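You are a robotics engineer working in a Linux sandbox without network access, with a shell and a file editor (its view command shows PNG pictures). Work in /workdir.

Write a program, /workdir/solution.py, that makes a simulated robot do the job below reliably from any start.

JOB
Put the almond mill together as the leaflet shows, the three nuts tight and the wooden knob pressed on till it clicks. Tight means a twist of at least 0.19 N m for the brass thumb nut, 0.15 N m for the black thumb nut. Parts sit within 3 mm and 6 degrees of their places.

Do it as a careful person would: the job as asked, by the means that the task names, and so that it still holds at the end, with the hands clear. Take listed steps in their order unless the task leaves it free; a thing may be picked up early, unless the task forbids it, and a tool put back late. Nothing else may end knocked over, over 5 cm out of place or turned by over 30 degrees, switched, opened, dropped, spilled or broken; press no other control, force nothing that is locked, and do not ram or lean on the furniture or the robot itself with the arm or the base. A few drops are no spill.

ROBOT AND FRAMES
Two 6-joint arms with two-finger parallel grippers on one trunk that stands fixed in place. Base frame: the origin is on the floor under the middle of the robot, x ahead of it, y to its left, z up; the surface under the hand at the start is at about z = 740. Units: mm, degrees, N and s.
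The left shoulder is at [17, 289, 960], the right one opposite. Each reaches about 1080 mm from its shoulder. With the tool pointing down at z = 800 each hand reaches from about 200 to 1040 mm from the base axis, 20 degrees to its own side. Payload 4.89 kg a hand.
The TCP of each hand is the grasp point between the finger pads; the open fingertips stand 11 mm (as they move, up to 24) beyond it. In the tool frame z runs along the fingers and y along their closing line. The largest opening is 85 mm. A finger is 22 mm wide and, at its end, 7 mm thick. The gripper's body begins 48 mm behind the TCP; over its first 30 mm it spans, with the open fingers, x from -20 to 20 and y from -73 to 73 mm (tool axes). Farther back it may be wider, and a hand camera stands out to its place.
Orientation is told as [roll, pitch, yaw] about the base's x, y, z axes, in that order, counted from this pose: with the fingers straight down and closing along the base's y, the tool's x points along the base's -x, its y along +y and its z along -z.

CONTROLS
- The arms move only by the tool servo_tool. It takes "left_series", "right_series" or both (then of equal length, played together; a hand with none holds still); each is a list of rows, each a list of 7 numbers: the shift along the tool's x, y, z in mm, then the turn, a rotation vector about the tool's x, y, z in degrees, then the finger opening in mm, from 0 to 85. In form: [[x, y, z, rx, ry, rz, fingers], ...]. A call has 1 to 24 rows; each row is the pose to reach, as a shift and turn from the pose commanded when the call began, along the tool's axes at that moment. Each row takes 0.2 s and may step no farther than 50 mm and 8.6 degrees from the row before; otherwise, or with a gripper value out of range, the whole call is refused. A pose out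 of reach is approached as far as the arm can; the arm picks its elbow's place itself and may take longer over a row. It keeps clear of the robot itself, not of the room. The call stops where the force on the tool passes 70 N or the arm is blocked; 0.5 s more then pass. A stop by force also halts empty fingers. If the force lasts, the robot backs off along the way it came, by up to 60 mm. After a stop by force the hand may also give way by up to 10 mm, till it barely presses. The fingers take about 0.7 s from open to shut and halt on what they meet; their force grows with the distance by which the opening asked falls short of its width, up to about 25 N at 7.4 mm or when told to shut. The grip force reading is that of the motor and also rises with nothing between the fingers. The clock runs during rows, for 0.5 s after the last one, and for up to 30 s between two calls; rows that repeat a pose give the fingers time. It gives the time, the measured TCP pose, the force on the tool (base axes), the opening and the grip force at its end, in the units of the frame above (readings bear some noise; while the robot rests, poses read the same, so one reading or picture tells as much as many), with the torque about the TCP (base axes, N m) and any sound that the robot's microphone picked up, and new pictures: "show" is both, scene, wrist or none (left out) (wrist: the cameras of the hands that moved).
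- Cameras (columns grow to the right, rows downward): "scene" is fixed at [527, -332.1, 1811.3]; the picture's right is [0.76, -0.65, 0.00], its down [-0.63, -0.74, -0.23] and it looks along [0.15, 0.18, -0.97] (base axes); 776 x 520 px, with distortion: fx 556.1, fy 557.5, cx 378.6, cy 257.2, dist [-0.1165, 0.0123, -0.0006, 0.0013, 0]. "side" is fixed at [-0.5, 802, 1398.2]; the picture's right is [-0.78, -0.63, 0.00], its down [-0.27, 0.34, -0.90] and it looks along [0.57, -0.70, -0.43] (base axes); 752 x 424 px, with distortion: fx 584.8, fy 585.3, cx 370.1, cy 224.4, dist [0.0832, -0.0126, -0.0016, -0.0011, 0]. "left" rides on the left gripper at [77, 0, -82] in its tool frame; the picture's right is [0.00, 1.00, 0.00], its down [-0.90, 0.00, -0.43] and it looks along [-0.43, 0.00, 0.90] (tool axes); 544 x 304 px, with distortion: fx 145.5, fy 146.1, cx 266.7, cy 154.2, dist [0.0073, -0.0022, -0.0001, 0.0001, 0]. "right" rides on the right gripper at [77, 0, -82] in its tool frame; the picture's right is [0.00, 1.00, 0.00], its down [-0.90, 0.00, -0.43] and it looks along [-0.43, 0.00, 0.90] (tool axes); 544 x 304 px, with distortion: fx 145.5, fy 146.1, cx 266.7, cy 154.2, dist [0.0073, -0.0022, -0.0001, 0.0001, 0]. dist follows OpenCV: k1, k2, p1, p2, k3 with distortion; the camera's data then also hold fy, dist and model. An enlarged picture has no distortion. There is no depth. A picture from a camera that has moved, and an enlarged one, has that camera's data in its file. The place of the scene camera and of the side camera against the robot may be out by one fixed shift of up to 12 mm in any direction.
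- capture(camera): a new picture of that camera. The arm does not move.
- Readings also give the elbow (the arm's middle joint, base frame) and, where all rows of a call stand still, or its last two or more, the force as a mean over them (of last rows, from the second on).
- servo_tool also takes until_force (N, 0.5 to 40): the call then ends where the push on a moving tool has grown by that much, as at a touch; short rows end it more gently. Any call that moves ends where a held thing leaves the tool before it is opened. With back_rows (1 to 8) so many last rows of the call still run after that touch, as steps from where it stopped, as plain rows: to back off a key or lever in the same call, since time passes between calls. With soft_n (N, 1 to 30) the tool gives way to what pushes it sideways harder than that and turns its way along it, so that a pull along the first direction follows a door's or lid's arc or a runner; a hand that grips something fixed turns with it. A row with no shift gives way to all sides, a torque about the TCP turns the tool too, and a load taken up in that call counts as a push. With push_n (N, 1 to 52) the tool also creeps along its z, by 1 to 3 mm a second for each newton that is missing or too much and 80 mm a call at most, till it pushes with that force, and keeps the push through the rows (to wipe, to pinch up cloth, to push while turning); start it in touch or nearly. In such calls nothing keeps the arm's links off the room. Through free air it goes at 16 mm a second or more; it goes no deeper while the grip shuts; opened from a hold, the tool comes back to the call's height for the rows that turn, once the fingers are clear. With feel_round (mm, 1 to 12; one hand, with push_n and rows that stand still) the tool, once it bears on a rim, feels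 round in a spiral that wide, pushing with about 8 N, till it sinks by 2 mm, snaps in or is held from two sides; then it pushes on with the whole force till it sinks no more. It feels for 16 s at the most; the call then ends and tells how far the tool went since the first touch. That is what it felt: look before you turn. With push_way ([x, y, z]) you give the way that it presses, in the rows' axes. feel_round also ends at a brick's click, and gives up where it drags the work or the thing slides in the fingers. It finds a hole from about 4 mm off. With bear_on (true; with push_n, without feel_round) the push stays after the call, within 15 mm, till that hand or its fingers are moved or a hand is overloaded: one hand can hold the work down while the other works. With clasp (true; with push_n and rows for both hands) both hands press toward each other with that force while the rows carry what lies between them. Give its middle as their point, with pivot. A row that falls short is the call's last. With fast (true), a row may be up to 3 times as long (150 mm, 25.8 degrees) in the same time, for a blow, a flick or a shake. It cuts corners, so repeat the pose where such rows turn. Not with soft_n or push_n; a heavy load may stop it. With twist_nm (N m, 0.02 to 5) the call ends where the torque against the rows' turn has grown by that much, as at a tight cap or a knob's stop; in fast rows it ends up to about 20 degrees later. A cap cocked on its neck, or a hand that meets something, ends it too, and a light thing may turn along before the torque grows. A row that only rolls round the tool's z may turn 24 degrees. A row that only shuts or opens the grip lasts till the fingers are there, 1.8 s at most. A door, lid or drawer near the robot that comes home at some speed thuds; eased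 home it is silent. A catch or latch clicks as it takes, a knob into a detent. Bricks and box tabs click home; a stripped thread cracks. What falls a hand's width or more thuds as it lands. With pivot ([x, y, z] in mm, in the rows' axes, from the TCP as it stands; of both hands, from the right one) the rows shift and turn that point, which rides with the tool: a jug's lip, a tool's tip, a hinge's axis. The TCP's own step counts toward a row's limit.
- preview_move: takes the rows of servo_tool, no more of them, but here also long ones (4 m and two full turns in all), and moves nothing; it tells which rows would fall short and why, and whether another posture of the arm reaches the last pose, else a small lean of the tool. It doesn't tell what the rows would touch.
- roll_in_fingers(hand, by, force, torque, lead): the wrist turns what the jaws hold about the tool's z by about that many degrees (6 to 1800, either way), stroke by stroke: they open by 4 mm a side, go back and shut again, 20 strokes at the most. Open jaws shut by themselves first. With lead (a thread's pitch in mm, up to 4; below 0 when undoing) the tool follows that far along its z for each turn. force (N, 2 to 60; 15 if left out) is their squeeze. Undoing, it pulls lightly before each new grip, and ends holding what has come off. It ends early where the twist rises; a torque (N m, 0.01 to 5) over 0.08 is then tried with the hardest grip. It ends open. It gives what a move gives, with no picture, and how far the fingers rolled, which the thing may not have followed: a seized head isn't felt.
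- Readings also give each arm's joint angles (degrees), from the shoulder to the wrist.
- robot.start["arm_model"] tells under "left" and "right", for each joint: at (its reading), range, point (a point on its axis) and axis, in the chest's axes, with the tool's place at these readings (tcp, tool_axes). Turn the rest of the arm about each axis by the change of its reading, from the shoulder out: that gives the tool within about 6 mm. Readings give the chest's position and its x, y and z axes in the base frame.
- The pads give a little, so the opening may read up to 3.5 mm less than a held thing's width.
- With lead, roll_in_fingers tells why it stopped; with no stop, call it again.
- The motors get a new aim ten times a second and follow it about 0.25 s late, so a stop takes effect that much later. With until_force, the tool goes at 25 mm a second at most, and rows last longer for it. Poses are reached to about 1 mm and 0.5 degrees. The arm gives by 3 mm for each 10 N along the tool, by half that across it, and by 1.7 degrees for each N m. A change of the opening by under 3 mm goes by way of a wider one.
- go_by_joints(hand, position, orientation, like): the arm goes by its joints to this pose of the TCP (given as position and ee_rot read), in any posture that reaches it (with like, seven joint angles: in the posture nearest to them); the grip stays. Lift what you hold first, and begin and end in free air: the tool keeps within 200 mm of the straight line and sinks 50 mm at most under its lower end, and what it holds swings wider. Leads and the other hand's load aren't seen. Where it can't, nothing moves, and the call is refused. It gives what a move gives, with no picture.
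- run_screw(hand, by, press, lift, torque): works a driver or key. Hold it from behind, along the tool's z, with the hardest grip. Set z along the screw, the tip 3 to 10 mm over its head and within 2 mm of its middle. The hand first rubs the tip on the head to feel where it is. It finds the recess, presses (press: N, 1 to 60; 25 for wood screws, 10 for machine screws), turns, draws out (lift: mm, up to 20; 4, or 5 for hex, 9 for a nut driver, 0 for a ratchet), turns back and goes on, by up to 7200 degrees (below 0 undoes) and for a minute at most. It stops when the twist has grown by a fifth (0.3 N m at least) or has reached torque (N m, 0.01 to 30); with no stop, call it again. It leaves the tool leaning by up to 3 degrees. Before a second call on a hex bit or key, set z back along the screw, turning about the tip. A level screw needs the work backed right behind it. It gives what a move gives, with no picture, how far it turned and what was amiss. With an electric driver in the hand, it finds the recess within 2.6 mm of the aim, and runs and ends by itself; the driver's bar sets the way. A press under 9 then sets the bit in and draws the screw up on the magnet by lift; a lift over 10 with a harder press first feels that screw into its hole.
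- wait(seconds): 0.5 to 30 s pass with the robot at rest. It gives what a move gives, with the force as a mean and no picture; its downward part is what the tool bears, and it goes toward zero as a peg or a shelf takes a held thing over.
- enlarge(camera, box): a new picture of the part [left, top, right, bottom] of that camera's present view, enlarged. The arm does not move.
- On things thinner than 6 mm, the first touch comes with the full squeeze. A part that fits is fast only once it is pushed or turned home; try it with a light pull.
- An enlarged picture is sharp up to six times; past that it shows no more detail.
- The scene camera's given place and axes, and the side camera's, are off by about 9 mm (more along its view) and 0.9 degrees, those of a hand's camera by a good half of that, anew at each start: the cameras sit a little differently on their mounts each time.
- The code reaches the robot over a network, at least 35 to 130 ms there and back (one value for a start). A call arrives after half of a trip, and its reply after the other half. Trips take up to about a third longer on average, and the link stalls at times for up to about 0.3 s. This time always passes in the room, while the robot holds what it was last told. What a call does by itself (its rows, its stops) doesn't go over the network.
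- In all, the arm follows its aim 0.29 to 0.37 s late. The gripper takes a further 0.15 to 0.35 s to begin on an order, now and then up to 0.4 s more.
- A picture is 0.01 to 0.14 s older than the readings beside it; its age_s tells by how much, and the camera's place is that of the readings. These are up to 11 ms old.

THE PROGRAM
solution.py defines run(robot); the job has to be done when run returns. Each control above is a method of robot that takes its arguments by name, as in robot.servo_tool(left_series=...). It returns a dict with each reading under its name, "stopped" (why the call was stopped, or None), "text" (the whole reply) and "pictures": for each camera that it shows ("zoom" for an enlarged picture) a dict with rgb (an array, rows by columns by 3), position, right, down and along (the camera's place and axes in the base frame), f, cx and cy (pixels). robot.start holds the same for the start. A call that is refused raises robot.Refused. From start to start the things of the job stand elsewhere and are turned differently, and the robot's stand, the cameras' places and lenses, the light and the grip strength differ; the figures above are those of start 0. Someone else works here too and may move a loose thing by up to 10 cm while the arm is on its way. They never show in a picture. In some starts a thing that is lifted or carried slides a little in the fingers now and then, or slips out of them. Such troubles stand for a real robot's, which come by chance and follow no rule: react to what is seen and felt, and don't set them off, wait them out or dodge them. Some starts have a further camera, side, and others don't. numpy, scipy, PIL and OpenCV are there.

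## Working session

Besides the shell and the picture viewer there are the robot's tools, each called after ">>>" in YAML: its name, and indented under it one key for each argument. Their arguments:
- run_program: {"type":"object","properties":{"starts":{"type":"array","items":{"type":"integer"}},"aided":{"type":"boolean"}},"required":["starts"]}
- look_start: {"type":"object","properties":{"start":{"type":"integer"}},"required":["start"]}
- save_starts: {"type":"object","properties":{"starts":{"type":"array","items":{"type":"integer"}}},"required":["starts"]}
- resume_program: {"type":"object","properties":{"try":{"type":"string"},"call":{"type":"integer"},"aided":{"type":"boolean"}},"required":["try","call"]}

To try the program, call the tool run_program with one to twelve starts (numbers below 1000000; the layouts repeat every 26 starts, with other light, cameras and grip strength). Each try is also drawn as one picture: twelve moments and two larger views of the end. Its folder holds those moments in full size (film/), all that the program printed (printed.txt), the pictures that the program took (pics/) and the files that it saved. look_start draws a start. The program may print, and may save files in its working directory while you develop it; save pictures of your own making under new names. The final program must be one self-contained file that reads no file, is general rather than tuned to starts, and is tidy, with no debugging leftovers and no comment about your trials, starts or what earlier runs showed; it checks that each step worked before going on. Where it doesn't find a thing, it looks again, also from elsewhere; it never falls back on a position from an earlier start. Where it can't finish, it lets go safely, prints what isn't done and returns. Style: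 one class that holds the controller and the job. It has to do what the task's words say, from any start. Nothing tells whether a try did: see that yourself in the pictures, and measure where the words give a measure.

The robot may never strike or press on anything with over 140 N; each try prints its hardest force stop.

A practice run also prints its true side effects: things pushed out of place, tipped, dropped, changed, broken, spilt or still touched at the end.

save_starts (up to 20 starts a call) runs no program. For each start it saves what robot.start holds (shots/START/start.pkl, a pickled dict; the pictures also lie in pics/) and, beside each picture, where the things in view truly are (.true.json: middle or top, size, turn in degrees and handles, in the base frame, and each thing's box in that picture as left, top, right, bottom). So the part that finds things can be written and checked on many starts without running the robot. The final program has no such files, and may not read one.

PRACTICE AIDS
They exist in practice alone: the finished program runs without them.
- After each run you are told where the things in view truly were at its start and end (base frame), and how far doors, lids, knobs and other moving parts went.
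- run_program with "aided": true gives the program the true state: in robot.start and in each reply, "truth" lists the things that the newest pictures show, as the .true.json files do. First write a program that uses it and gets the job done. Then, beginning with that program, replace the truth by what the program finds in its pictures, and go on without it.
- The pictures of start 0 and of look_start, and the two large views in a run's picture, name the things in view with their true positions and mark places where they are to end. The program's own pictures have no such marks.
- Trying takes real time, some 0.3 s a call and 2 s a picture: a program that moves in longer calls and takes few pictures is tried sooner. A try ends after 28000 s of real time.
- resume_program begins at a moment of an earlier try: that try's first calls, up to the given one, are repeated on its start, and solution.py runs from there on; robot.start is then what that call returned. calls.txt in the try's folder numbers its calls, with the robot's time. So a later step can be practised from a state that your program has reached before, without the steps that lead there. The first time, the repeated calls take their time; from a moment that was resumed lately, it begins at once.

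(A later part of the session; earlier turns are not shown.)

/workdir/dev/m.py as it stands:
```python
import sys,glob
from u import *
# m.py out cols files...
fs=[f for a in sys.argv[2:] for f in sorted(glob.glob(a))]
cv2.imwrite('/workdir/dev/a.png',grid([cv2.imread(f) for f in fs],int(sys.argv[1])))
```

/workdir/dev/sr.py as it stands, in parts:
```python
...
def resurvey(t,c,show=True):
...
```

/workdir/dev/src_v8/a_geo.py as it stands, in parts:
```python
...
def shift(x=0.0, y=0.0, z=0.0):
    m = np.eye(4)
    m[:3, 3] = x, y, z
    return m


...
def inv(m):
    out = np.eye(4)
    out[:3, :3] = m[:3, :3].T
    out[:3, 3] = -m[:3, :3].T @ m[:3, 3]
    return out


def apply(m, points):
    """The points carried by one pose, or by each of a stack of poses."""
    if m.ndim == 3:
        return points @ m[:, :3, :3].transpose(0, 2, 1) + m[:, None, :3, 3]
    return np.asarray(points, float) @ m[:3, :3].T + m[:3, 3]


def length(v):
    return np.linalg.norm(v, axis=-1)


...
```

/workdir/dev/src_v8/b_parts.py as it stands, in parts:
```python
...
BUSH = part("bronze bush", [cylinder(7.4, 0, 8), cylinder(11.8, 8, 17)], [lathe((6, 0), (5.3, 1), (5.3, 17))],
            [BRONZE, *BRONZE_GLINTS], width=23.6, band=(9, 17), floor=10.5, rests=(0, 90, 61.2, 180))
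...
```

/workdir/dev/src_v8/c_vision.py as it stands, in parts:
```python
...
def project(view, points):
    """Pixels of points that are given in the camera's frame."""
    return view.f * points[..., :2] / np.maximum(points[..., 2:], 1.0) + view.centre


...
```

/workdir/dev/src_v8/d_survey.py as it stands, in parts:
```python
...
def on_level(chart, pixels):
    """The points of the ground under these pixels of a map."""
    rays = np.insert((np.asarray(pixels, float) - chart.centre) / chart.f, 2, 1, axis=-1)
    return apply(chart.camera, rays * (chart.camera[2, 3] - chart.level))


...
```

View /workdir/dev/a.png

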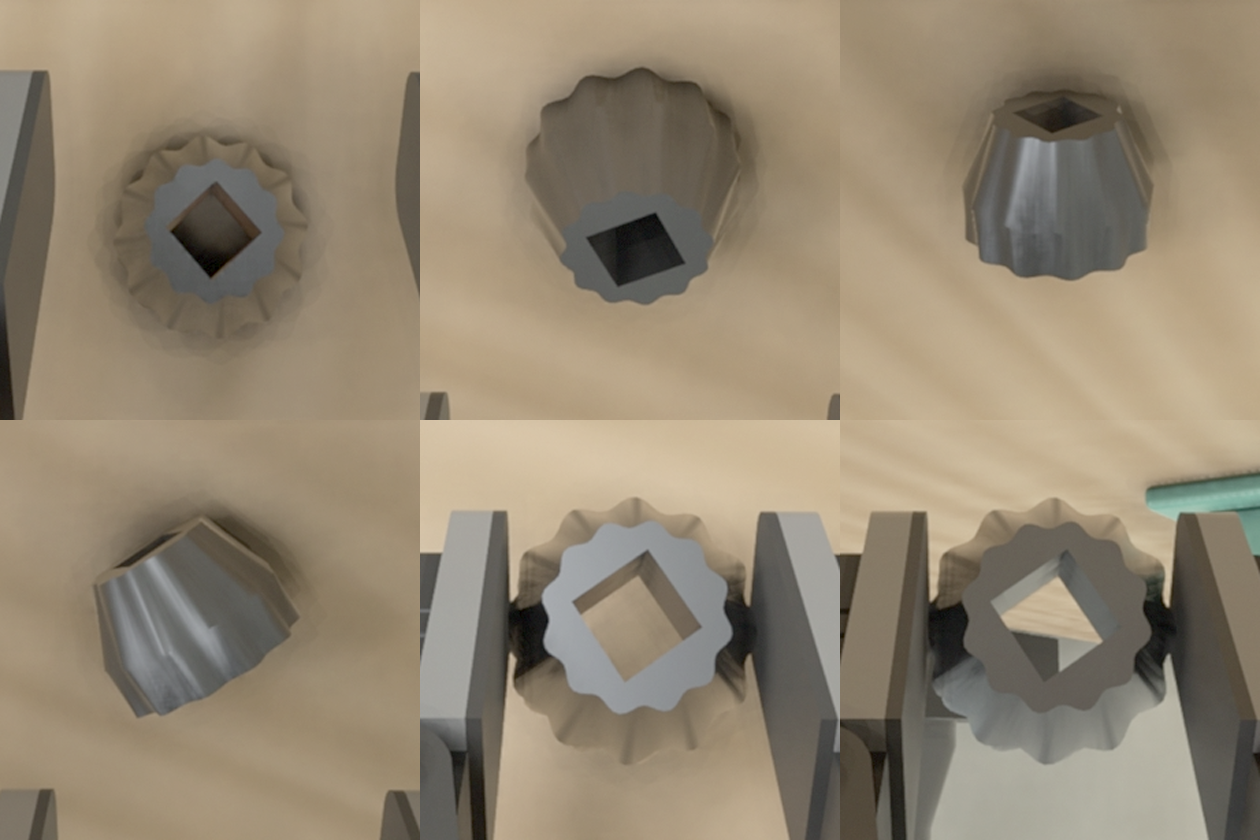

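```bash
cd /workdir/dev; sed -n '/^done the second brass/,$p' ../runs/035_start25/log.txt | grep -v 'chart_bench enlarge' | grep -v '^  fit .* sup 0.[0-4]' | cut -c1-175 | head -90; R=../runs/035_start25/fit; ls $R | awk -F_ '$1>=400 && $1<=460' | cut -d_ -f1 | uniq -c | tr '\n' ' '
```

```text
done the second brass nut 373 743
374 t746 <lambda>/stack/left_on_mill/look_over/travel   L [678.8, 29.2, 982.2] [0.1, 0.0, -141.5] F[0.9, 0.1, -0.2] T[0.03, -0.01, -0.01] w39.6  
375 t746 <lambda>/stack/left_on_mill/look_over/find_mill/look enlarge    
  fit 375.1 look_over/find_mill sup 0.79 n 1043 [-0.03 -0.06 -0.   -0.01] -> [678.69  30.12 740.35] 88.8
  fit 375.2 look_over/find_mill sup 0.80 n 1043 [-0.13 -0.88 -0.   -0.51] -> [678.59  30.1  740.35] 88.9
376 t746 <lambda>/stack/left_on_mill/look enlarge    
  fit 376.7 left_on_mill/support_needed sup 0.65 n 20 [-0.04  0.06 -0.   -0.  ] -> [678.65  30.18 740.35] 88.8
  left on mill bronze bush [ 1.51 -1.27 13.74 -0.35  0.31  0.01] 0.29 95 0.9
  fit 376.8 left_on_mill/support_needed sup 0.65 n 20 [-0.04  0.06 -0.   -0.  ] -> [678.65  30.18 740.35] 88.8
377 t752 <lambda>/stack/lower_onto/bring/loose/search_for/park/travel   L [269.4, 288.4, 1060.0] [0.0, -0.1, 0.5] F[-0.9, 1.1, -0.5] T[0.02, -0.03, -0.01] w39.6  
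378 t754 <lambda>/stack/lower_onto/bring/loose/search_for/travel   R [599.7, -219.8, 1099.8] [0.1, 0.1, -0.1] F[0.2, 0.6, -0.1] T[-0.03, 0.02, 0.0] w85.2  
388 t761 <lambda>/stack/lower_onto/bring/loose/search_for/park/travel   R [270.0, -290.1, 1059.8] [0.2, -0.2, -0.2] F[-0.2, -0.2, -0.1] T[-0.01, -0.02, 0.01] w85.2  
389 t764 <lambda>/stack/lower_onto/bring/loose/search_for/travel   L [598.8, 130.3, 1101.1] [0.0, 0.4, -0.1] F[0.2, -0.2, 0.6] T[0.04, 0.0, 0.0] w85.1  
399 t772 <lambda>/stack/lower_onto/bring/fetch/take/travel   L [752.4, 109.9, 867.4] [0.1, -0.3, -0.1] F[0.7, 0.4, 1.4] T[-0.02, 0.01, 0.01] w35.7  
400 t772 <lambda>/stack/lower_onto/bring/fetch/take/find_loose/look enlarge    
  fit 400.5 find_loose/fit_on_level sup 0.58 n 131 [-0.21  0.11 -0.    0.21] -> [756.29 119.18 807.65] -89.1
  fit 400.10 find_loose/fit_leaning sup 0.70 n 116 [ 0.18  0.28  0.14 -1.65  0.12  0.41] -> [755.3  102.98 806.56] 36.4
  fit 400.11 find_loose/fit_leaning sup 0.67 n 121 [ 0.49  0.15  0.16  0.15  0.12 -1.4 ] -> [756.94 102.79 806.9 ] 35.8
  fit 400.12 find_loose/fit_leaning sup 0.69 n 113 [-0.39  0.27 -0.16 -1.57  0.27 -1.14] -> [756.01 102.94 806.33] 47.9
  fit 400.13 find_loose/fit_leaning sup 0.68 n 121 [ 0.41  0.26  0.16 -1.67 -0.01  1.74] -> [755.32 102.98 806.59] 35.5
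  fit 400.14 find_loose/fit_leaning sup 0.58 n 114 [-0.35  0.03 -0.11 -0.3  -0.18  1.33] -> [751.45 102.8  805.99] 48.8
401 t785 >/stack/lower_onto/bring/fetch/free_up/set_aside/take/travel   L [757.3, 110.3, 876.6] [0.2, -15.0, -89.1] F[0.9, -0.2, -0.9] T[-0.01, 0.03, 0.0] w35.7  
402 t785 ower_onto/bring/fetch/free_up/set_aside/take/find_loose/look enlarge    
  fit 402.10 find_loose/fit_leaning sup 0.72 n 111 [ 0.21  0.31 -0.2  -0.46 -2.13  0.56] -> [748.71  90.36 806.85] 78.9
  fit 402.11 find_loose/fit_leaning sup 0.71 n 120 [ 0.22  0.39 -0.28 -0.05 -0.23  0.14] -> [748.76  90.56 807.21] 78.8
  fit 402.12 find_loose/fit_leaning sup 0.72 n 113 [ 0.23  0.41 -0.26 -0.41 -1.91  1.83] -> [748.69  90.29 806.94] 79.1
  fit 402.13 find_loose/fit_leaning sup 0.69 n 122 [ 0.23  0.41 -0.3  -0.15 -0.69  1.  ] -> [748.73  90.46 807.16] 78.3
  fit 402.14 find_loose/fit_leaning sup 0.74 n 111 [ 0.19  0.15 -0.1  -0.68 -3.07 -0.57] -> [748.72  90.42 806.75] 79.9
403 t798 >/stack/lower_onto/bring/fetch/free_up/set_aside/take/travel   L [738.7, 85.1, 877.3] [6.6, 15.5, -11.0] F[0.0, -0.2, 0.4] T[-0.01, 0.01, 0.03] w35.7  
404 t798 ower_onto/bring/fetch/free_up/set_aside/take/find_loose/look enlarge    
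  fit 404.13 find_loose/fit_leaning sup 0.51 n 103 [ 0.23 -0.22  0.05  0.14 -0.1   0.03] -> [764.77 109.01 810.92] 76.5
  at 404 <lambda>/stack/lower_onto/bring/fetch/free_up/set_aside/take/find_loose
405 t809 withdraw/park/travel   L [270.0, 289.9, 1060.3] [-0.2, -0.1, -0.1] F[-0.3, -1.0, 0.1] T[0.0, 0.0, -0.03] w35.7  
survey ['bronze bush'] [(array([792., 101.]), array([ 9., 14., 46.]))]
415 t824 <lambda>/stack/left_on_mill/look_over/travel   R [676.6, 31.2, 982.3] [0.3, 0.2, 139.1] F[-0.6, -0.7, 0.4] T[0.0, -0.03, 0.0] w40.1  
416 t824 <lambda>/stack/left_on_mill/look_over/find_mill/look enlarge    
  fit 416.1 look_over/find_mill sup 0.83 n 961 [-0.08 -0.09  0.   -0.03] -> [678.61  30.03 740.35] 88.8
  fit 416.2 look_over/find_mill sup 0.83 n 961 [-0.02  0.57  0.    0.43] -> [678.67  29.9  740.35] 88.6
417 t824 <lambda>/stack/left_on_mill/look enlarge    
  fit 417.7 left_on_mill/support_needed sup 0.87 n 23 [-0.03  0.02  0.    0.  ] -> [678.58  30.06 740.35] 88.8
  left on mill bronze bush [ 1.17  1.55  9.99 -0.2  -0.11 -0.03] 0.3 94 1.1195652173913042
  fit 417.8 left_on_mill/support_needed sup 0.87 n 23 [-0.03  0.02  0.    0.  ] -> [678.58  30.06 740.35] 88.8
418 t830 <lambda>/stack/lower_onto/bring/loose/search_for/travel   R [600.4, -220.4, 1098.9] [0.4, -0.2, -0.2] F[0.0, -0.4, 0.6] T[-0.01, -0.01, -0.02] w85.2  
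428 t838 <lambda>/stack/lower_onto/bring/loose/search_for/park/travel   R [270.1, -290.8, 1060.7] [-0.1, 0.0, -0.1] F[-0.2, -0.5, 0.1] T[-0.03, 0.06, 0.01] w85.2  
429 t840 <lambda>/stack/lower_onto/bring/loose/search_for/travel   L [600.5, 130.4, 1100.1] [0.2, 0.4, 0.4] F[0.6, 0.7, -0.2] T[0.01, -0.01, 0.03] w85.4  
439 t848 <lambda>/stack/lower_onto/bring/fetch/take/travel   L [750.7, 108.6, 866.6] [-0.2, -0.1, 0.0] F[0.2, 0.3, -0.2] T[0.01, -0.02, -0.03] w35.2  
440 t848 <lambda>/stack/lower_onto/bring/fetch/take/find_loose/look enlarge    
  fit 440.2 find_loose/fit_on_level sup 0.52 n 118 [-0.11  0.21 -0.   -0.19] -> [756.38 102.29 807.65] 86.5
  fit 440.3 find_loose/fit_on_level sup 0.54 n 131 [-0.37  0.29 -0.   -0.21] -> [756.12 119.22 807.65] -89.5
  fit 440.10 find_loose/fit_leaning sup 0.67 n 114 [ 0.35  0.3   0.09 -1.27  0.14 -0.08] -> [756.18 102.85 806.52] 38.4
  fit 440.11 find_loose/fit_leaning sup 0.69 n 112 [ 0.2   0.32  0.04 -1.27  0.28 -1.44] -> [756.25 102.85 806.47] 39.2
  fit 440.12 find_loose/fit_leaning sup 0.66 n 120 [ 0.14  0.33  0.    0.57  0.1  -1.42] -> [756.18 102.83 806.75] 37.8
  fit 440.13 find_loose/fit_leaning sup 0.68 n 114 [ 0.08  0.31  0.07  0.24  0.3  -3.02] -> [756.37 102.8  806.77] 10.8
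  fit 440.14 find_loose/fit_leaning sup 0.54 n 111 [-0.15  0.12 -0.06  0.33 -0.28  1.39] -> [751.39 102.73 805.93] 129.5
441 t860 <lambda>/stack/lower_onto/bring/fetch/take/travel   L [754.4, 133.1, 878.6] [-5.4, 23.7, 81.7] F[0.3, -0.5, -0.6] T[0.03, 0.02, -0.03] w35.2  
442 t860 <lambda>/stack/lower_onto/bring/fetch/take/find_loose/look enlarge    
  fit 442.4 find_loose/fit_on_level sup 0.51 n 120 [-0.09 -0.21 -0.   -0.47] -> [755.97  95.21 807.76] 179.5
  fit 442.10 find_loose/fit_leaning sup 0.60 n 112 [-0.54  0.35 -0.    2.57 -0.35  0.57] -> [767.38 133.93 809.32] 1.1
  fit 442.11 find_loose/fit_leaning sup 0.58 n 113 [ 0.35  0.34  0.04  2.44  0.12 -2.56] -> [766.72 133.96 809.37] 1.3
  fit 442.12 find_loose/fit_leaning sup 0.55 n 119 [-0.34  0.31  0.    0.63  0.06 -0.89] -> [767.32 133.83 809.87] 1.2
  fit 442.13 find_loose/fit_leaning sup 0.55 n 121 [-0.52  0.34 -0.    0.4  -0.09  0.36] -> [767.32 133.84 809.89] 0.7
  fit 442.14 find_loose/fit_leaning sup 0.58 n 113 [ 0.13  0.35  0.03  3.38 -0.19 -1.13] -> [766.78 134.01 809.  ] 5.5
443 t868 >/stack/lower_onto/bring/fetch/free_up/set_aside/take/travel   L [762.0, 124.3, 877.6] [-4.3, 6.9, 83.0] F[-0.5, 0.2, 0.4] T[0.04, -0.01, 0.04] w35.2  
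444 t868 ower_onto/bring/fetch/free_up/set_aside/take/find_loose/look enlarge    
  fit 444.2 find_loose/fit_on_level sup 0.54 n 114 [ 0.04 -0.   -0.    0.3 ] -> [773.78 125.32 807.06] 173.3
  fit 444.10 find_loose/fit_leaning sup 0.52 n 113 [ 0.    0.02  0.    1.41 -0.21  0.18] -> [773.32 124.22 811.57] 25.8
  fit 444.11 find_loose/fit_leaning sup 0.58 n 115 [-0.76  0.5   0.07  1.35 -0.66  1.52] -> [768.6  124.68 811.63] 25.3
  fit 444.12 find_loose/fit_leaning sup 0.50 n 119 [-0.01 -0.05 -0.01  0.62  0.27 -0.98] -> [773.13 124.14 811.66] 16.4
  fit 444.13 find_loose/fit_leaning sup 0.50 n 121 [-0.01 -0.05 -0.01  0.75  0.65 -2.15] -> [772.95 124.18 811.58] 18.4
  fit 444.14 find_loose/fit_leaning sup 0.58 n 113 [-0.33  0.41  0.07  2.3   0.37 -1.78] -> [768.53 124.76 811.26] -0.2
445 t875 >/stack/lower_onto/bring/fetch/free_up/set_aside/take/travel   L [769.0, 110.9, 876.1] [2.4, -3.5, 84.5] F[-0.4, 0.4, -1.0] T[0.01, 0.02, 0.04] w35.2  
446 t875 ower_onto/bring/fetch/free_up/set_aside/take/find_loose/look enlarge    
  fit 446.10 find_loose/fit_leaning sup 0.53 n 113 [ 0.01  0.11  0.03  2.14 -0.55  0.65] -> [780.82 114.78 812.87] 19.9
  fit 446.11 find_loose/fit_leaning sup 0.50 n 119 [ 0.    0.01  0.    0.56 -0.15  0.17] -> [781.74 114.55 813.14] 19.1
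  fit 446.12 find_loose/fit_leaning sup 0.54 n 113 [ 0.01  0.11  0.03  2.33  0.07 -0.6 ] -> [780.59 114.82 812.85] 17.7
  fit 446.13 find_loose/fit_leaning sup 0.50 n 120 [ 0.    0.01  0.    0.29  0.62 -1.26] -> [781.47 114.55 813.19] 16.6
  fit 446.14 find_loose/fit_leaning sup 0.52 n 114 [ 0.02  0.19  0.05  1.03 -1.11  1.96] -> [780.01 114.77 813.02] 22.5
447 t882 >/stack/lower_onto/bring/fetch/free_up/set_aside/take/travel   L [778.6, 104.1, 874.2] [-0.8, 2.7, 83.5] F[-0.2, -0.7, 0.0] T[-0.01, -0.02, -0.01] w35.2  
448 t882 ower_onto/bring/fetch/free_up/set_aside/take/find_loose/look enlarge    
  fit 448.10 find_loose/fit_leaning sup 0.64 n 112 [ 0.13  0.14 -0.02 -1.37 -0.26  0.86] -> [781.72  83.66 801.54] 81.9
  fit 448.11 find_loose/fit_leaning sup 0.62 n 120 [ 0.01  0.15  0.   -0.25  0.17 -0.31] -> [781.8   83.53 801.79] 92.6
  fit 448.12 find_loose/fit_leaning sup 0.65 n 112 [ 0.17  0.13  0.01 -2.06  0.34 -0.25] -> [781.98  83.72 801.36] 93.0
  fit 448.13 find_loose/fit_leaning sup 0.62 n 118 [ 0.11  0.14 -0.    0.02 -0.45  0.94] -> [781.68  83.59 801.68] 115.2
  fit 448.14 find_loose/fit_leaning sup 0.61 n 119 [ 0.19  0.1   0.04 -0.84 -0.65  1.55] -> [781.65  83.63 801.6 ] 102.5
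449 t889 >/stack/lower_onto/bring/fetch/free_up/set_aside/take/travel   L [787.7, 105.9, 876.6] [3.1, 4.6, 85.9] F[-0.1, 0.2, 0.3] T[-0.02, 0.0, 0.01] w35.2  
450 t889 ower_onto/bring/fetch/free_up/set_aside/take/find_loose/look enlarge    
  fit 450.1 find_loose/fit_on_level sup 0.57 n 115 [-0.09 -0.17 -0.    0.01] -> [778.89  86.15 801.36] 93.0
  fit 450.10 find_loose/fit_leaning sup 0.64 n 113 [ 0.26  0.1   0.   -1.92  0.35 -0.36] -> [789.25  84.95 801.28] 103.0
  fit 450.11 find_loose/fit_leaning sup 0.59 n 119 [ 0.39  0.09 -0.01 -0.19 -0.27  0.67] -> [789.18  84.77 801.69] 101.3
  fit 450.12 find_loose/fit_leaning sup 0.62 n 112 [ 0.42  0.08  0.   -1.95 -0.12  0.71] -> [789.21  84.95 801.28] 101.6
     14 400      14 402      14 404       2 416       8 417      14 440      14 442      14 444      14 446      14 448      14 450 
```

```bash
cd /workdir/dev; cat src/d_survey.py
```

```text
# ---------------------------------------------------------------- the bench from above

MAP_GRAIN = 0.8
MAP_LO, MAP_HI = np.array([250.0, -800.0]), np.array([1350.0, 560.0])
STRAIGHT_DOWN = pose(yaw=-90, roll=180)


def make_map(views, level):
    """Joins views from one place into one that looks straight down on the plane z = level."""
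    def lens(f, centre):
        return np.array([[f, 0, centre[0]], [0, f, centre[1]], [0, 0, 1]])

    eye = views[0].camera[:3, 3]
    f, centre = (eye[2] - level) / MAP_GRAIN, (MAP_HI - eye[:2])[::-1] / MAP_GRAIN
    size = tuple(int(n) for n in (MAP_HI - MAP_LO)[::-1] / MAP_GRAIN)
    rgb, known = np.zeros((*size[::-1], 3), np.float32), np.zeros(size[::-1], bool)
    columns, rows = np.meshgrid(*map(np.arange, size), sparse=True)
    for view in views:
        warp = lens(view.f, view.centre) @ (inv(view.camera) @ STRAIGHT_DOWN)[:3, :3] @ np.linalg.inv(lens(f, centre))
        tile = cv2.warpPerspective(np.dstack([view.rgb, np.ones_like(view.rgb[..., 0])]), warp, size,
                                   flags=cv2.INTER_LINEAR | cv2.WARP_INVERSE_MAP)
        covered = (tile[..., 3] > 0.999) & (warp[2, 0] * columns + warp[2, 1] * rows + warp[2, 2] > 0)
        rgb[covered], known = tile[covered, :3], known | covered
    chart = make_view(dict(rgb=rgb, f=f, cx=centre[0], cy=centre[1]), shift(*eye) @ STRAIGHT_DOWN)
    chart.level, chart.ledge, chart.known = level, 0.0, known
    return chart


def on_level(chart, pixels):
    """The points of the ground under these pixels of a map."""
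    rays = np.insert((np.asarray(pixels, float) - chart.centre) / chart.f, 2, 1, axis=-1)
    return apply(chart.camera, rays * (chart.camera[2, 3] - chart.level))


def outline(view, points):
    """The corners of the convex outline of these points in the view."""
    return cv2.convexHull(project(view, apply(inv(view.camera), points)).astype(np.float32))[:, 0]


def fill(image, corners, value, rim=0):
    corners = np.rint(np.clip(corners, -9000, 9000)).astype(np.int32)
    cv2.fillConvexPoly(image, corners, value)
    if rim:
        cv2.polylines(image, [corners], True, value, int(2 * rim))
    return image


def crop(view, lo, hi):
    lo = np.clip(lo, 0, view.size - 2).astype(int)
    hi = np.clip(hi, lo + 2, view.size).astype(int)
    cut = {name: image[lo[1]:hi[1], lo[0]:hi[0]] for name, image in vars(view).items()
           if isinstance(image, np.ndarray) and image.shape[:2] == view.rgb.shape[:2]}
    return Rec(**{**vars(view), **cut, "centre": view.centre - lo, "size": hi - lo})


def mark_wood(chart):
    """Gives the map each pixel's tint against the wood near it, the bench's outline, and `marks`:
    1 where something lies on the bench, -1 on bare wood, 0 elsewhere."""
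    def spread(image):
        small = cv2.GaussianBlur(cv2.resize(image, None, fx=0.1, fy=0.1, interpolation=cv2.INTER_AREA), (0, 0), 4)
        return cv2.resize(small, tuple(int(n) for n in chart.size))

    red, green, blue = np.moveaxis(np.log(cv2.GaussianBlur(chart.rgb, (0, 0), 1.2) + 6), -1, 0)
    tint = np.dstack([red - green, blue - green, green])
    wood = (abs(tint - [0.2, -0.3, 5]) < [0.17, 0.17, 0.7]).all(-1)
    usual = np.median(tint[wood][::50], axis=0) if wood.any() else np.zeros(3, np.float32)
    weight = (abs(tint - usual) < [0.06, 0.07, 0.4]).all(-1).astype(np.float32)
    chart.tint = tint - (spread(tint * weight[..., None]) + 0.02 * usual) / (spread(weight)[..., None] + 0.02)
    wood = (length(chart.tint[..., :2]) < 0.065) & (abs(chart.tint[..., 2] + 0.1) < 0.4)
    wood = cv2.morphologyEx(wood.astype(np.uint8), cv2.MORPH_OPEN, np.ones((5, 5)))
    borders = cv2.findContours(wood, cv2.RETR_EXTERNAL, cv2.CHAIN_APPROX_SIMPLE)[0]
    largest = max(borders, key=cv2.contourArea, default=np.zeros((3, 1, 2), np.int32))
    chart.bench = cv2.convexHull(largest)[:, 0]
    on_bench = fill(np.zeros_like(wood), chart.bench, 1) & chart.known
    chart.marks = cv2.erode(on_bench, np.ones((13, 13))) * (1 - 2 * wood.astype(np.float32))


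def wall_pose(chart, heading):
    """The pose, with x pointing into it, of the wall that bounds the bench on the side toward heading."""
    def side(angle):
        along = apply(spin(-angle), corners)
        far = along[:, 0].max()
        return np.ptp(along[along[:, 0] > far - 4, 1]) - abs(angle - heading), angle, far

    corners = on_level(chart, chart.bench)
    _, angle, far = max(side(angle) for angle in heading + span(5, 0.25))
    return spin(angle) @ shift(far, 0, chart.level)


def blobs(chart):
    """The outlines of what lies on the bench and is not yet accounted for, the largest first."""
    marked = cv2.morphologyEx((chart.marks > 0).astype(np.uint8), cv2.MORPH_OPEN, np.ones((5, 5)))
    borders = cv2.findContours(marked, cv2.RETR_EXTERNAL, cv2.CHAIN_APPROX_SIMPLE)[0]
    return sorted((b[:, 0] for b in borders if cv2.contourArea(b) * MAP_GRAIN ** 2 > 140),
                  key=cv2.contourArea, reverse=True)


def silhouette(view, form, at):
    return [outline(view, apply(at, points)) for points in form.skins]


def fill_all(size, outlines, rim=0):
    image = np.zeros(size, np.float32)
    for corners in outlines:
        fill(image, corners, 1, rim)
    return image


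def stencil(size, outlines, rim):
    """Weights that add up the marks within the outlines and the bare wood round them."""
    inner = fill_all(size, outlines)
    ring = fill_all(size, outlines, rim) - inner
    return inner / max(inner.sum(), 1) - ring / max(ring.sum(), 1) / 2


def best_cover(chart, kind, at):
    """Shifts the part to where its outline holds most marks and has most wood round it. Returns worth and pose."""
    outlines = [corners / 3 for corners in silhouette(chart, kind.form, at)]
    corner = np.floor(np.vstack(outlines).min(0)) - 4
    size = (np.ceil(np.vstack(outlines).max(0) - corner).astype(int) + 4)[::-1]
    pad = size // 2
    marks = np.pad(cv2.blur(chart.marks, (3, 3))[::3, ::3], np.c_[pad + 1, pad + 1])
    weights = stencil(size, [corners - corner for corners in outlines], 3)
    _, worth, _, where = cv2.minMaxLoc(cv2.matchTemplate(marks, weights, cv2.TM_CCORR))
    right, down = 3 * (where - corner - pad[::-1] - 1) * (chart.camera[2, 3] - apply(at, kind.form.middle)[2]) / chart.f
    return worth, shift(-down, -right) @ at


def turned(kind, at, angle, axis=(0, 0, 1)):
    """The pose turned about the part's middle."""
    middle = apply(at, kind.form.middle)
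    return shift(*middle) @ twist([0, 0, 0, *np.multiply(angle, axis)]) @ shift(*-middle) @ at


def lowest(kind, at):
    return apply(at, kind.form.skin)[:, 2].min()


def lying(kind, rest, spot, yaw):
    """The pose of a part that rests in this way with its middle over the spot."""
    return pose(spot, yaw) @ shift(*-apply(rest, kind.form.middle)[:2]) @ rest


def stands(at):
    return abs(at[2, 2]) > 0.97


def leans(kind, at):
    """Whether a part at this pose needs something to lean on."""
    return all(length(np.cross(*([np.hypot(*m[2, :2]), m[2, 2], 0] for m in (at, rest)))) > 0.1 for rest in kind.rests)


def looks_round(kind, at):
    return kind.turns is None and stands(at)


def headings(kind, rest, step):
    """The turns on the bench that make a part in this rest look different."""
    return [0] if looks_round(kind, rest) else range(0, kind.turns if stands(rest) else 360, step)


def lay_on(chart, kind, at, turn, covers=()):
    """The pose near this one at which the part's edges meet the map's best, and their score."""
    corners = outline(chart, apply(at, kind.form.skin))
    view = crop(chart, corners.min(0) - 25, corners.max(0) + 25)
    turn_step = np.degrees(1.0 / kind.form.radius)
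    for reach, turn, step in ((9, turn, 1.5), (1.5, min(turn, 2 * turn_step), 0.5)):
        poses = [turned(kind, at, angle) for angle in span(turn, turn_step * step)]
        edges = edges_seen(view, kind, at, [(form, at @ seat, 1.0) for form, seat in covers])
        at, score = search(view, edges, poses, level_shifts(reach, step), step)
    return at, score


def colour_miss(kind, tint):
    return length((kind.tints - tint[..., None, :]) / [0.16, 0.2, 0.7]).min(-1)


def recognise(chart, blob, kind, covers):
    """The likeliest pose of a part of this kind among the marks of the blob, with its worth."""
    view = crop(chart, blob.min(0) - 20, blob.max(0) + 20)
    area = cv2.drawContours(np.zeros(view.marks.shape), [blob - np.rint(chart.centre - view.centre).astype(int)], 0, 1, -1)
    view.marks = np.where(area, 1, np.minimum(view.marks, 0)).astype(np.float32)
    best = Rec(worth=0.0)
    like = ((colour_miss(kind, view.tint[::3, ::3]) < 1) & (view.marks[::3, ::3] > 0)).sum() * (3 * MAP_GRAIN) ** 2
    if like < 0.12 * np.prod(np.sort(kind.form.hi - kind.form.lo)[:2]):
        return best
    for rank, rest in enumerate([raised(at, chart.ledge) for at in kind.rests] + kind.leanings * bool(chart.ledge)):
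        if best.worth > SURE_WORTH and rest[2, 2] > -0.99:
            continue
        yaws = headings(kind, rest, 15 if stands(rest) and kind.turns == 90 else 5 if kind is SPINDLE else 10)
        guesses = [best_cover(view, kind, lying(kind, rest, on_level(chart, blob.mean(0)), yaw)) for yaw in yaws]
        guesses.sort(key=lambda guess: -guess[0])
        for cover, at in guesses[:6 if len(guesses) == 6 else 3]:
            if cover < max(0.7, guesses[0][0] - 0.2):
                break
            at, score = lay_on(chart, kind, at, 7 * (len(guesses) > 1), covers)
            weights = stencil(view.marks.shape, silhouette(view, kind.form, at), 9)
            if weights.max() > 0:
                miss = colour_miss(kind, np.median(view.tint[weights > 0], axis=0))
                cover = (weights * view.marks).sum()
                worth = score + 0.3 * (cover - 1.2) - 0.12 * miss ** 2 - 0.04 * (rank > 0)
                if worth > best.worth:
                    best = Rec(kind=kind, pose=at, worth=worth, score=score, cover=cover, miss=miss)
    return best


def strike_out(chart, form, at, rim=4.0, covers=()):
    """Takes the marks of a known shape off the map, as far as it is not behind the covers."""
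    area = np.zeros(chart.marks.shape, np.uint8)
    for solid in form.solids:
        points = apply(at, skin(solid, 8))
        points = points[points[:, 2] < chart.camera[2, 3] - 20]
        points = points[~hidden(chart, points, covers)]
        if len(points):
            fill(area, outline(chart, points), 1, rim / MAP_GRAIN)
    chart.marks[(area > 0) & (chart.marks > 0)] = 0


def top_of(chart, base, top, at, covers):
    """The piece of the map round the body or the block, marked by its colour, with its top for a ledge."""
    low = [points for points in base.form.skins if points[:, 2].max() < top + 7]
    corners = outline(chart, apply(at, np.vstack(low)))
    piece = crop(chart, corners.min(0) - 180, corners.max(0) + 180)
    area = fill_all(piece.marks.shape, [outline(piece, apply(at, points)) for points in low])
    piece.marks = np.where(area, np.where(colour_miss(base, piece.tint) < 1.5, -1, 1), piece.marks).astype(np.float32)
    piece.ledge = top
    for form, seat in [(Rec(solids=base.form.solids[len(low):]), at), *covers]:
        strike_out(piece, form, seat, 2, [(base.form, at, -1.0)])
    marked = cv2.morphologyEx((piece.marks > 0).astype(np.uint8), cv2.MORPH_OPEN, np.ones((7, 7)))
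    piece.marks[(cv2.morphologyEx(marked, cv2.MORPH_CLOSE, np.ones((25, 25))) > 0) & (piece.marks == 0)] = 1
    return piece


def strangers(chart):
    """A box and its pose for each thing on the map that is not accounted for. A large one may be a leaflet."""
    shadow = (length(chart.tint[..., :2]) < 0.15) & (chart.tint[..., 2] > -0.9)
    for blob in blobs(Rec(marks=chart.marks * ~shadow)):
        middle, sides, angle = cv2.minAreaRect(on_level(chart, blob)[:, :2].astype(np.float32))
        x, y = np.array(sides) / 2
        if min(sides) > 10:
            height = 270 if min(sides) > 100 else 45 if min(sides) < 45 else 60
            yield box(-x, x, -y, y, 0, height), pose((*middle, chart.level), angle)


def find_leaflet(chart):
    """The pose at which the leaflet, which stands out over the bench's back, covers no wood and has most wood round it."""
    at = pose((900, -130, chart.level))
    corners = outline(chart, lattice((600, 1300), (-550, 300), [chart.level]))
    view = crop(chart, corners.min(0), corners.max(0))
    view.marks = np.minimum(view.marks, 0)
    for _ in range(3):
        at = best_cover(view, LEAFLET, at)[1]
    return lay_on(chart, LEAFLET, at, 6)[0]


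SURE_WORTH, LEAST_WORTH = 0.42, 0.2


def find_parts(chart, wanted, built=(), misses=(), least=LEAST_WORTH):
    """Finds parts of the wanted kinds on the map, the surest first.

    `built` lists what the body carries, and `misses` the kinds and places of sightings that have proved wrong.
    """
    def likely(s):
        return s.worth > least and not any(s.kind is kind and length(s.pose[:3, 3] - place) < 6 for kind, place in misses)

    def strike(s, rim):
        for form, seat in [(s.kind.form, shift()), *(built if s.kind is BODY else ())]:
            strike_out(chart, form, s.pose @ seat, rim)

    found, wanted, tried = [], list(wanted), {}
    while wanted:
        sightings = []
        for blob, kind in product(blobs(chart), {id(kind): kind for kind in wanted}.values()):
            key = blob.tobytes(), kind.name
            if key not in tried:
                tried[key] = recognise(chart, blob, kind, built if kind is BODY else ())
            sightings.append(tried[key])
        sightings = list(filter(likely, sightings))
        if not sightings:
            break
        new = [max(sightings, key=lambda s: s.worth + s.kind.form.radius / 400)]
        if new[0].kind is BLOCK and any(kind is SPINDLE for kind in wanted):
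            holes = [new[0].pose @ shift(x, 0, 5) for x in BLOCK_HOLES]
            at, score = max((lay_on(chart, SPINDLE, at, 0, [(BLOCK.form, inv(at) @ new[0].pose)]) for at in holes),
                            key=lambda fit: fit[1])
            if score > 0.16:
                new.append(Rec(kind=SPINDLE, pose=at, worth=score))
        for sighting in new:
            strike(sighting, 4)
            wanted.pop([kind is sighting.kind for kind in wanted].index(True))
        found += new
    for sighting in found:
        strike(sighting, 12)
    return found
```

```bash
cd /workdir/dev; cat sr.py; cat t3.py; cat t5.py; grep -n "survey/chart_bench" ../runs/035_start25/log.txt | head -2; R=../runs/035_start25/fit; python3 m.py 3 $R/400_10.jpg $R/402_14.jpg $R/448_12.jpg; cp a.png b.png
```

```text
"sr.py TRY FIRSTCALL: replays a survey offline (FIRSTCALL = its first enlarge call); overlay -> a.png"
exec(open('/workdir/dev/ld.py').read())
def resurvey(t,c,show=True):
    s=load(t,c-1); pics=[picture(t,c+k) for k in range(9)]; truth=load(t,c+8).readings.get('truth') or []
    s.call=lambda *a,**k:dict(pictures={'zoom':pics.pop(0)}); s.park=lambda h:None; s.locate_mill=lambda at:print('body',None if at is None else at[:3,3]); s.say=print
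    keep={}; cb=s.chart_bench
    def chart_bench(cam):
        keep['c']=cb(cam); keep['m']=keep['c'].marks.copy(); return keep['c']
    s.chart_bench=chart_bench; DBG.job=None
    t0=time.time(); s.survey(); ch=keep['c']; print('time',round(time.time()-t0,1))
    im=ch.rgb[...,::-1].astype(np.uint8).copy()
    im[ch.marks>0]=im[ch.marks>0]//2+np.array([127,0,127],np.uint8)
    print('hints',[(h.kind.name,apply(h.pose,h.kind.form.middle),h.pose[:3,2]) for h in s.hints]); s.things+=[s.sight(h) for h in s.hints]
    for th in s.things:
        if th.sighted is None: continue
        mid=apply(th.pose,th.kind.form.middle); near=[x for x in truth if x['name']==th.kind.name]
        d=min([length(mid[:2]-x['centre'][:2]) for x in near],default=-1)
        if d>14 or d<0 or th.pose[2,2]<.9: print('  ',th.kind.name,mid.round(),'off',round(d,1),'z.z',th.pose[2,2].round(2),[(x['centre'],x['tilt']) for x in near])
        cv2.polylines(im,[np.int32(outline(ch,apply(th.sighted,th.kind.form.skin)))],True,(0,255,0))
    for th in s.strangers: cv2.polylines(im,[np.int32(outline(ch,apply(th.sighted,th.kind.form.skin*[1,1,0])))],True,(0,0,255))
    if show: cv2.imwrite('/workdir/dev/a.png',im[200:1250,:1600])
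    return s,ch
if __name__=='__main__': resurvey(sys.argv[1],int(sys.argv[2]))
"t3.py [sets]: recognition test on saved surveys. Charts cached in /tmp/charts"
exec(open('/workdir/dev/ld.py').read())
DROPS={'d35':('024_start35',209),'d36':('024_start36',217),'d39':('024_start39',211),'d27':('020_start27',147),'d1':('018_start1',None),'d3':('019_start3',None)}
FIRST={'f'+t.split('start')[1]:(t,3) for t in '020_start26 020_start27 020_start28 020_start30 020_start31 020_start32 020_start34 020_start42 024_start35 024_start36 024_start37 024_start39 025_start61 025_start62 025_start63 025_start65 028_start68 028_start58 028_start89 028_start40 028_start43 028_start44 028_start45 028_start52'.split()}
def case(n):
    os.makedirs('/tmp/charts',exist_ok=True); f=f'/tmp/charts/{n}.pkl'
    if not os.path.exists(f):
        if n[0] in 'df':
            t,c=(DROPS|FIRST)[n]
            if c is None: c=[int(l.split()[0]) for l in open(f'/workdir/runs/{t}/log.txt') if 'survey/chart_bench' in l][9]
            s=load(t,c-1); pics=[picture(t,c+k) for k in range(9)]
            truth={}
            for k in range(9):
                for x in load(t,c+k).readings['truth']: truth[x['name'],tuple(x['centre'])]=x
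            truth=list(truth.values()); readings=s.readings
            built=[(x.kind.name,x.seat) for x in s.mill() if x is not s.body]
        else:
            d=pickle.load(open(glob.glob(f'/workdir/runs/01[56]_start{n}/survey.pkl')[0],'rb')); pics,truth,readings,built=d['tiles'],d['truth'],d['readings'],[]
        pickle.dump((pics,truth,{k:v for k,v in readings.items() if k!='pictures'},built),open(f,'wb'))
    pics,truth,readings,built=pickle.load(open(f,'rb'))
    s=Dev.__new__(Dev); s.readings=readings; s.base={h:np.array([17.,289*SIDES[h],960]) for h in SIDES}
    chart=make_map([make_view(p) for p in pics],740.); mark_wood(chart); s.strike_arms(chart,6)
    strike_out(chart,LEAFLET.form,find_leaflet(chart),8)
    return s,chart,truth,[(KINDS[n],seat) for n,seat in built]
def test(n):
    s,ch,truth,built=case(n); wanted=list(KIT)
    for k,_ in built: wanted.pop([k is w for w in wanted].index(True))
    if n[0]=='d' and os.path.exists(f'/tmp/charts/f{n[1:]}.st'):
        for b,at in pickle.load(open(f'/tmp/charts/f{n[1:]}.st','rb')):
            if b.hi[2]<100: strike_out(ch,shape([b],grain=500),at,8)
    t0=time.time(); found=find_parts(ch,wanted,[(k.form,seat) for k,seat in built]); dt=time.time()-t0
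    im=ch.rgb[...,::-1].astype(np.uint8).copy(); im[ch.marks>0]=im[ch.marks>0]//2+np.array([127,0,127],np.uint8); out=[]
    def miss(f):
        mid=apply(f.pose,f.kind.form.middle); return min([mid[:2]-x['centre'][:2] for x in truth if x['name']==f.kind.name],key=length,default=np.zeros(2))
    err=np.median([miss(f) for f in found],axis=0) if len(found)>3 else miss(found[0])
    for f in found:
        mid=apply(f.pose,f.kind.form.middle)-[*err,0]; near=[x for x in truth if x['name']==f.kind.name]
        wanted.pop([f.kind is w for w in wanted].index(True))
        cv2.polylines(im,[np.int32(outline(ch,apply(f.pose,f.kind.form.skin)))],True,(0,255,0))
        if not near: continue
        x=min(near,key=lambda x:length(mid[:2]-x['centre'][:2])); d=length(mid[:2]-x['centre'][:2]); tilt=np.degrees(np.arccos(f.pose[2,2].clip(-1,1)))
        dy=wrap(bearing(f.pose[:3,0])-bearing(truth_pose(x)[:3,0]),f.kind.turns or 1) if x['tilt']<5 and f.kind in (DRAWER,CRANK,BRIDGE) else 0
        if d>14 or abs(tilt-x['tilt'])>8 and not(f.kind in (COLLAR,BRIDGE,BRASS_NUT,BUSH) and x['tilt']==180) or abs(dy)>8: out.append(f"{f.kind.name}: off {d:.0f} tilt {tilt:.0f}/{x['tilt']} yaw {dy:.0f} w{f.worth:.2f}")
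    s.strike_arms(ch,45); st=list(strangers(ch)); pickle.dump(st,open(f'/tmp/charts/{n}.st','wb'))
    for solid,at in st: cv2.polylines(im,[np.int32(outline(ch,apply(at,skin(solid,50)*[1,1,0])))],True,(0,0,255))
    cv2.imwrite(f'/tmp/charts/{n}.png',im[200:1250,:1600])
    print(n,f'{dt:.0f}s','least %.2f %s'%min((f.worth,f.kind.name) for f in found),'MISSING' if wanted else '',[k.name for k in wanted] or '',out or '',[(at[:2,3].round(),b.hi[:2].round()) for b,at in st if at[1,3]<310] or '',flush=True)
if __name__=='__main__':
    DBG.job=None
    names=sum([list(DROPS) if a=='d' else list(FIRST) if a=='f' else [str(k) for k in range(20)] if a=='l' else [a] for a in sys.argv[1:]],[])
    from multiprocessing import Pool
    Pool(2).map(test,names,1)
"t5.py d|r [names]: replays find_loose close-ups (d: drop lab, r: regular runs); montage of odd ones -> a.png"
exec(open('/workdir/dev/ld.py').read()); DBG.job=None
def drops():
    for t in ('024_start35','024_start36','024_start39'):
        for l in open(f'/workdir/runs/{t}/log.txt'):
            if l.startswith('closeup'):
                _,c,x=l.split(' ',2); yield t,int(c),eval(x)
def regular():
    for t in RUNS:
        for l in open(f'/workdir/runs/{t}/log.txt'):
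            if 'find_loose' in l and 'enlarge' in l: yield t,int(l.split()[0]),None
RUNS=os.environ.get('RUNS','019_start7 020_start28 020_start30 020_start31 020_start34 025_start61 025_start62 025_start63 025_start65').split()
def one(a):
    t,c,x=a; s=replay(t,c); s.confirm=lambda th,at:setattr(th,'pose',at)
    if x:
        k=KINDS[x['name']]; s.things=[s.body]
        th=make_thing(k,lying(k,k.rests[0],[x['centre'][0]+5,x['centre'][1]-4,740],0))
    else:
        aim=lambda th:length(project(s.view,apply(inv(s.view.camera)@th.pose,th.kind.form.middle))-s.view.size/2)+length(apply(th.pose,th.kind.form.middle)-s.tool(s.hand)[:3,3])
        th=min([q for q in s.things if q.seat is None and q.kind is not BLOCK],key=aim); k=th.kind
        mid=apply(th.pose,k.form.middle)
        x=min([q for q in load(t,c).readings['truth'] if q['name']==k.name],key=lambda q:length(mid-q['centre']),default=dict(name=k.name,centre=mid,tilt=-1))
    t0=time.time(); notes=[]; _s=surer
    def spy(fit,others,*a):
        r=_s(fit,others,*a); b=max(others,key=lambda f:(f.support-.3)*f.count); notes.append(f"{fit.support:.2f}/{fit.count}{'<' if r is not fit else '>'}{b.support:.2f}/{b.count}"); return r
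    globals()['surer']=spy
    try: s.find_loose(s.hand,th); err=''
    except Trouble as e: err='TROUBLE'
    globals()['surer']=_s; dt=time.time()-t0
    tilt=round(np.degrees(np.arccos(th.pose[2,2].clip(-1,1))))
    d=length(apply(th.pose,k.form.middle)[:2]-x['centre'][:2]); good=(abs(tilt-x['tilt'])<5 or k in(COLLAR,BRIDGE) and abs(tilt+x['tilt']-180)<5) and not err and d<4
    im=s.view.rgb[...,::-1].astype(np.uint8).copy(); e=s.edges(s.view,th,th.pose)
    if len(e.points):
        for q in edge_pixels(s.view,e,th.pose)[0]: cv2.circle(im,tuple(np.int32(q*16)),12,(0,0,255),-1,cv2.LINE_AA,4)
    txt=f"{t[-2:]} {c} {x['name'][-9:]} true {x['tilt']} got {tilt} d{d:.1f} {' '.join(notes)} {dt:.0f}s {err} {'' if good else 'WRONG'}"
    cv2.putText(im,txt[:46],(2,14),0,.55,(255,255,0))
    if not good or len(notes)>1 or dt>25 or k not in (BUSH,BRASS_NUT,BLACK_NUT,CONE,KNOB,RING) or '-v' in sys.argv: print(txt,flush=True)
    return (im if not good or len(notes)>1 else None),dt,good
if __name__=='__main__':
    from multiprocessing import Pool
    cs=list(drops() if sys.argv[1]=='d' else regular()); res=Pool(2).map(one,cs,1)
    print(len(res),'cases',sum(r[2] for r in res),'good; time mean',np.mean([r[1] for r in res]).round(1),'max',max(r[1] for r in res))
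    ims=[r[0] for r in sorted(res,key=lambda r:r[2]) if r[0] is not None][:12]
    if ims: ims+=[ims[0]*0]*(-len(ims)%3); cv2.imwrite('a.png',np.vstack([np.hstack(ims[i:i+3]) for i in range(0,len(ims),3)]))
3:3 t4 survey/chart_bench enlarge    
4:4 t4 survey/chart_bench enlarge    
```

View /workdir/dev/b.png

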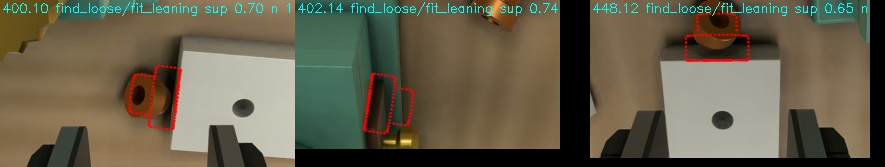

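```bash
cd /workdir/dev; cat > /tmp/c.py <<'E'
__name__='x'
exec(open('/workdir/dev/sr.py').read())
_r=recognise
def recognise(chart,blob,kind,covers):
    r=_r(chart,blob,kind,covers); p=on_level(chart,blob.mean(0))
    if kind is BUSH and length(p[:2]-[791,108])<60: print(p,chart.ledge,len(blob),{k:(round(v,2) if isinstance(v,float) or np.ndim(v)==0 and k!='kind' else None) for k,v in vars(r).items()},getattr(r,'pose',shift())[:3,2:].T)
    return r
s,ch=resurvey('035_start25',3)
im=cv2.imread('/workdir/dev/a.png'); c=project(ch,apply(inv(ch.camera),np.array([791,108,750.]))).astype(int)
raw=ch.rgb[...,::-1].astype(np.uint8)[c[1]-100:c[1]+100,c[0]-130:c[0]+130]
cv2.imwrite('/workdir/dev/a.png',cv2.resize(np.hstack([raw,im[c[1]-300:c[1]-100,c[0]-130:c[0]+130]]),None,fx=2.5,fy=2.5,interpolation=cv2.INTER_CUBIC))
E
python3 /tmp/c.py
```

```text
[786.95 110.1  740.  ] 0.0 73 {'kind': None, 'pose': None, 'worth': np.float64(0.16), 'score': np.float64(0.54), 'cover': np.float32(1.0), 'miss': np.float64(1.54)} [[ -0.53  -0.7    0.48]
 [792.94 115.68 746.49]]
[789.49 102.51 740.  ] 55.5 42 {'worth': 0.0} [[0. 0. 1.]
 [0. 0. 0.]]
[789.49 102.51 740.  ] 20.0 42 {'worth': 0.0} [[0. 0. 1.]
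 [0. 0. 0.]]
survey ['mill body', 'bronze bush'] [(array([790., 105.]), array([10., 14., 46.]))]
body [674.21  32.46 740.  ]
time 29.3
hints []
   mill bridge [ 748. -171.  744.] off -1 z.z 1.0 []
   mill hopper [ 746. -355.  766.] off -1 z.z 1.0 []
   mill crank [ 493. -292.  752.] off -1 z.z 1.0 []
   flour drawer [536.  14. 760.] off -1 z.z 1.0 []
   grinding ring [675. 189. 755.] off -1 z.z 1.0 []
   bronze bush [563. 130. 748.] off -1 z.z 1.0 []
   red collar [ 610. -185.  746.] off -1 z.z 1.0 []
   brass thumb nut [ 605. -463.  747.] off -1 z.z 1.0 []
   black thumb nut [427. 167. 750.] off -1 z.z 1.0 []
   parts block [796. 212. 750.] off -1 z.z 1.0 []
   mill spindle [791. 159. 816.] off -1 z.z 1.0 []
   brass thumb nut [ 615. -301.  747.] off -1 z.z 1.0 []
   grinding cone [677. 327. 751.] off -1 z.z 1.0 []
   wooden knob [ 884. -409.  760.] off -1 z.z 1.0 []
```

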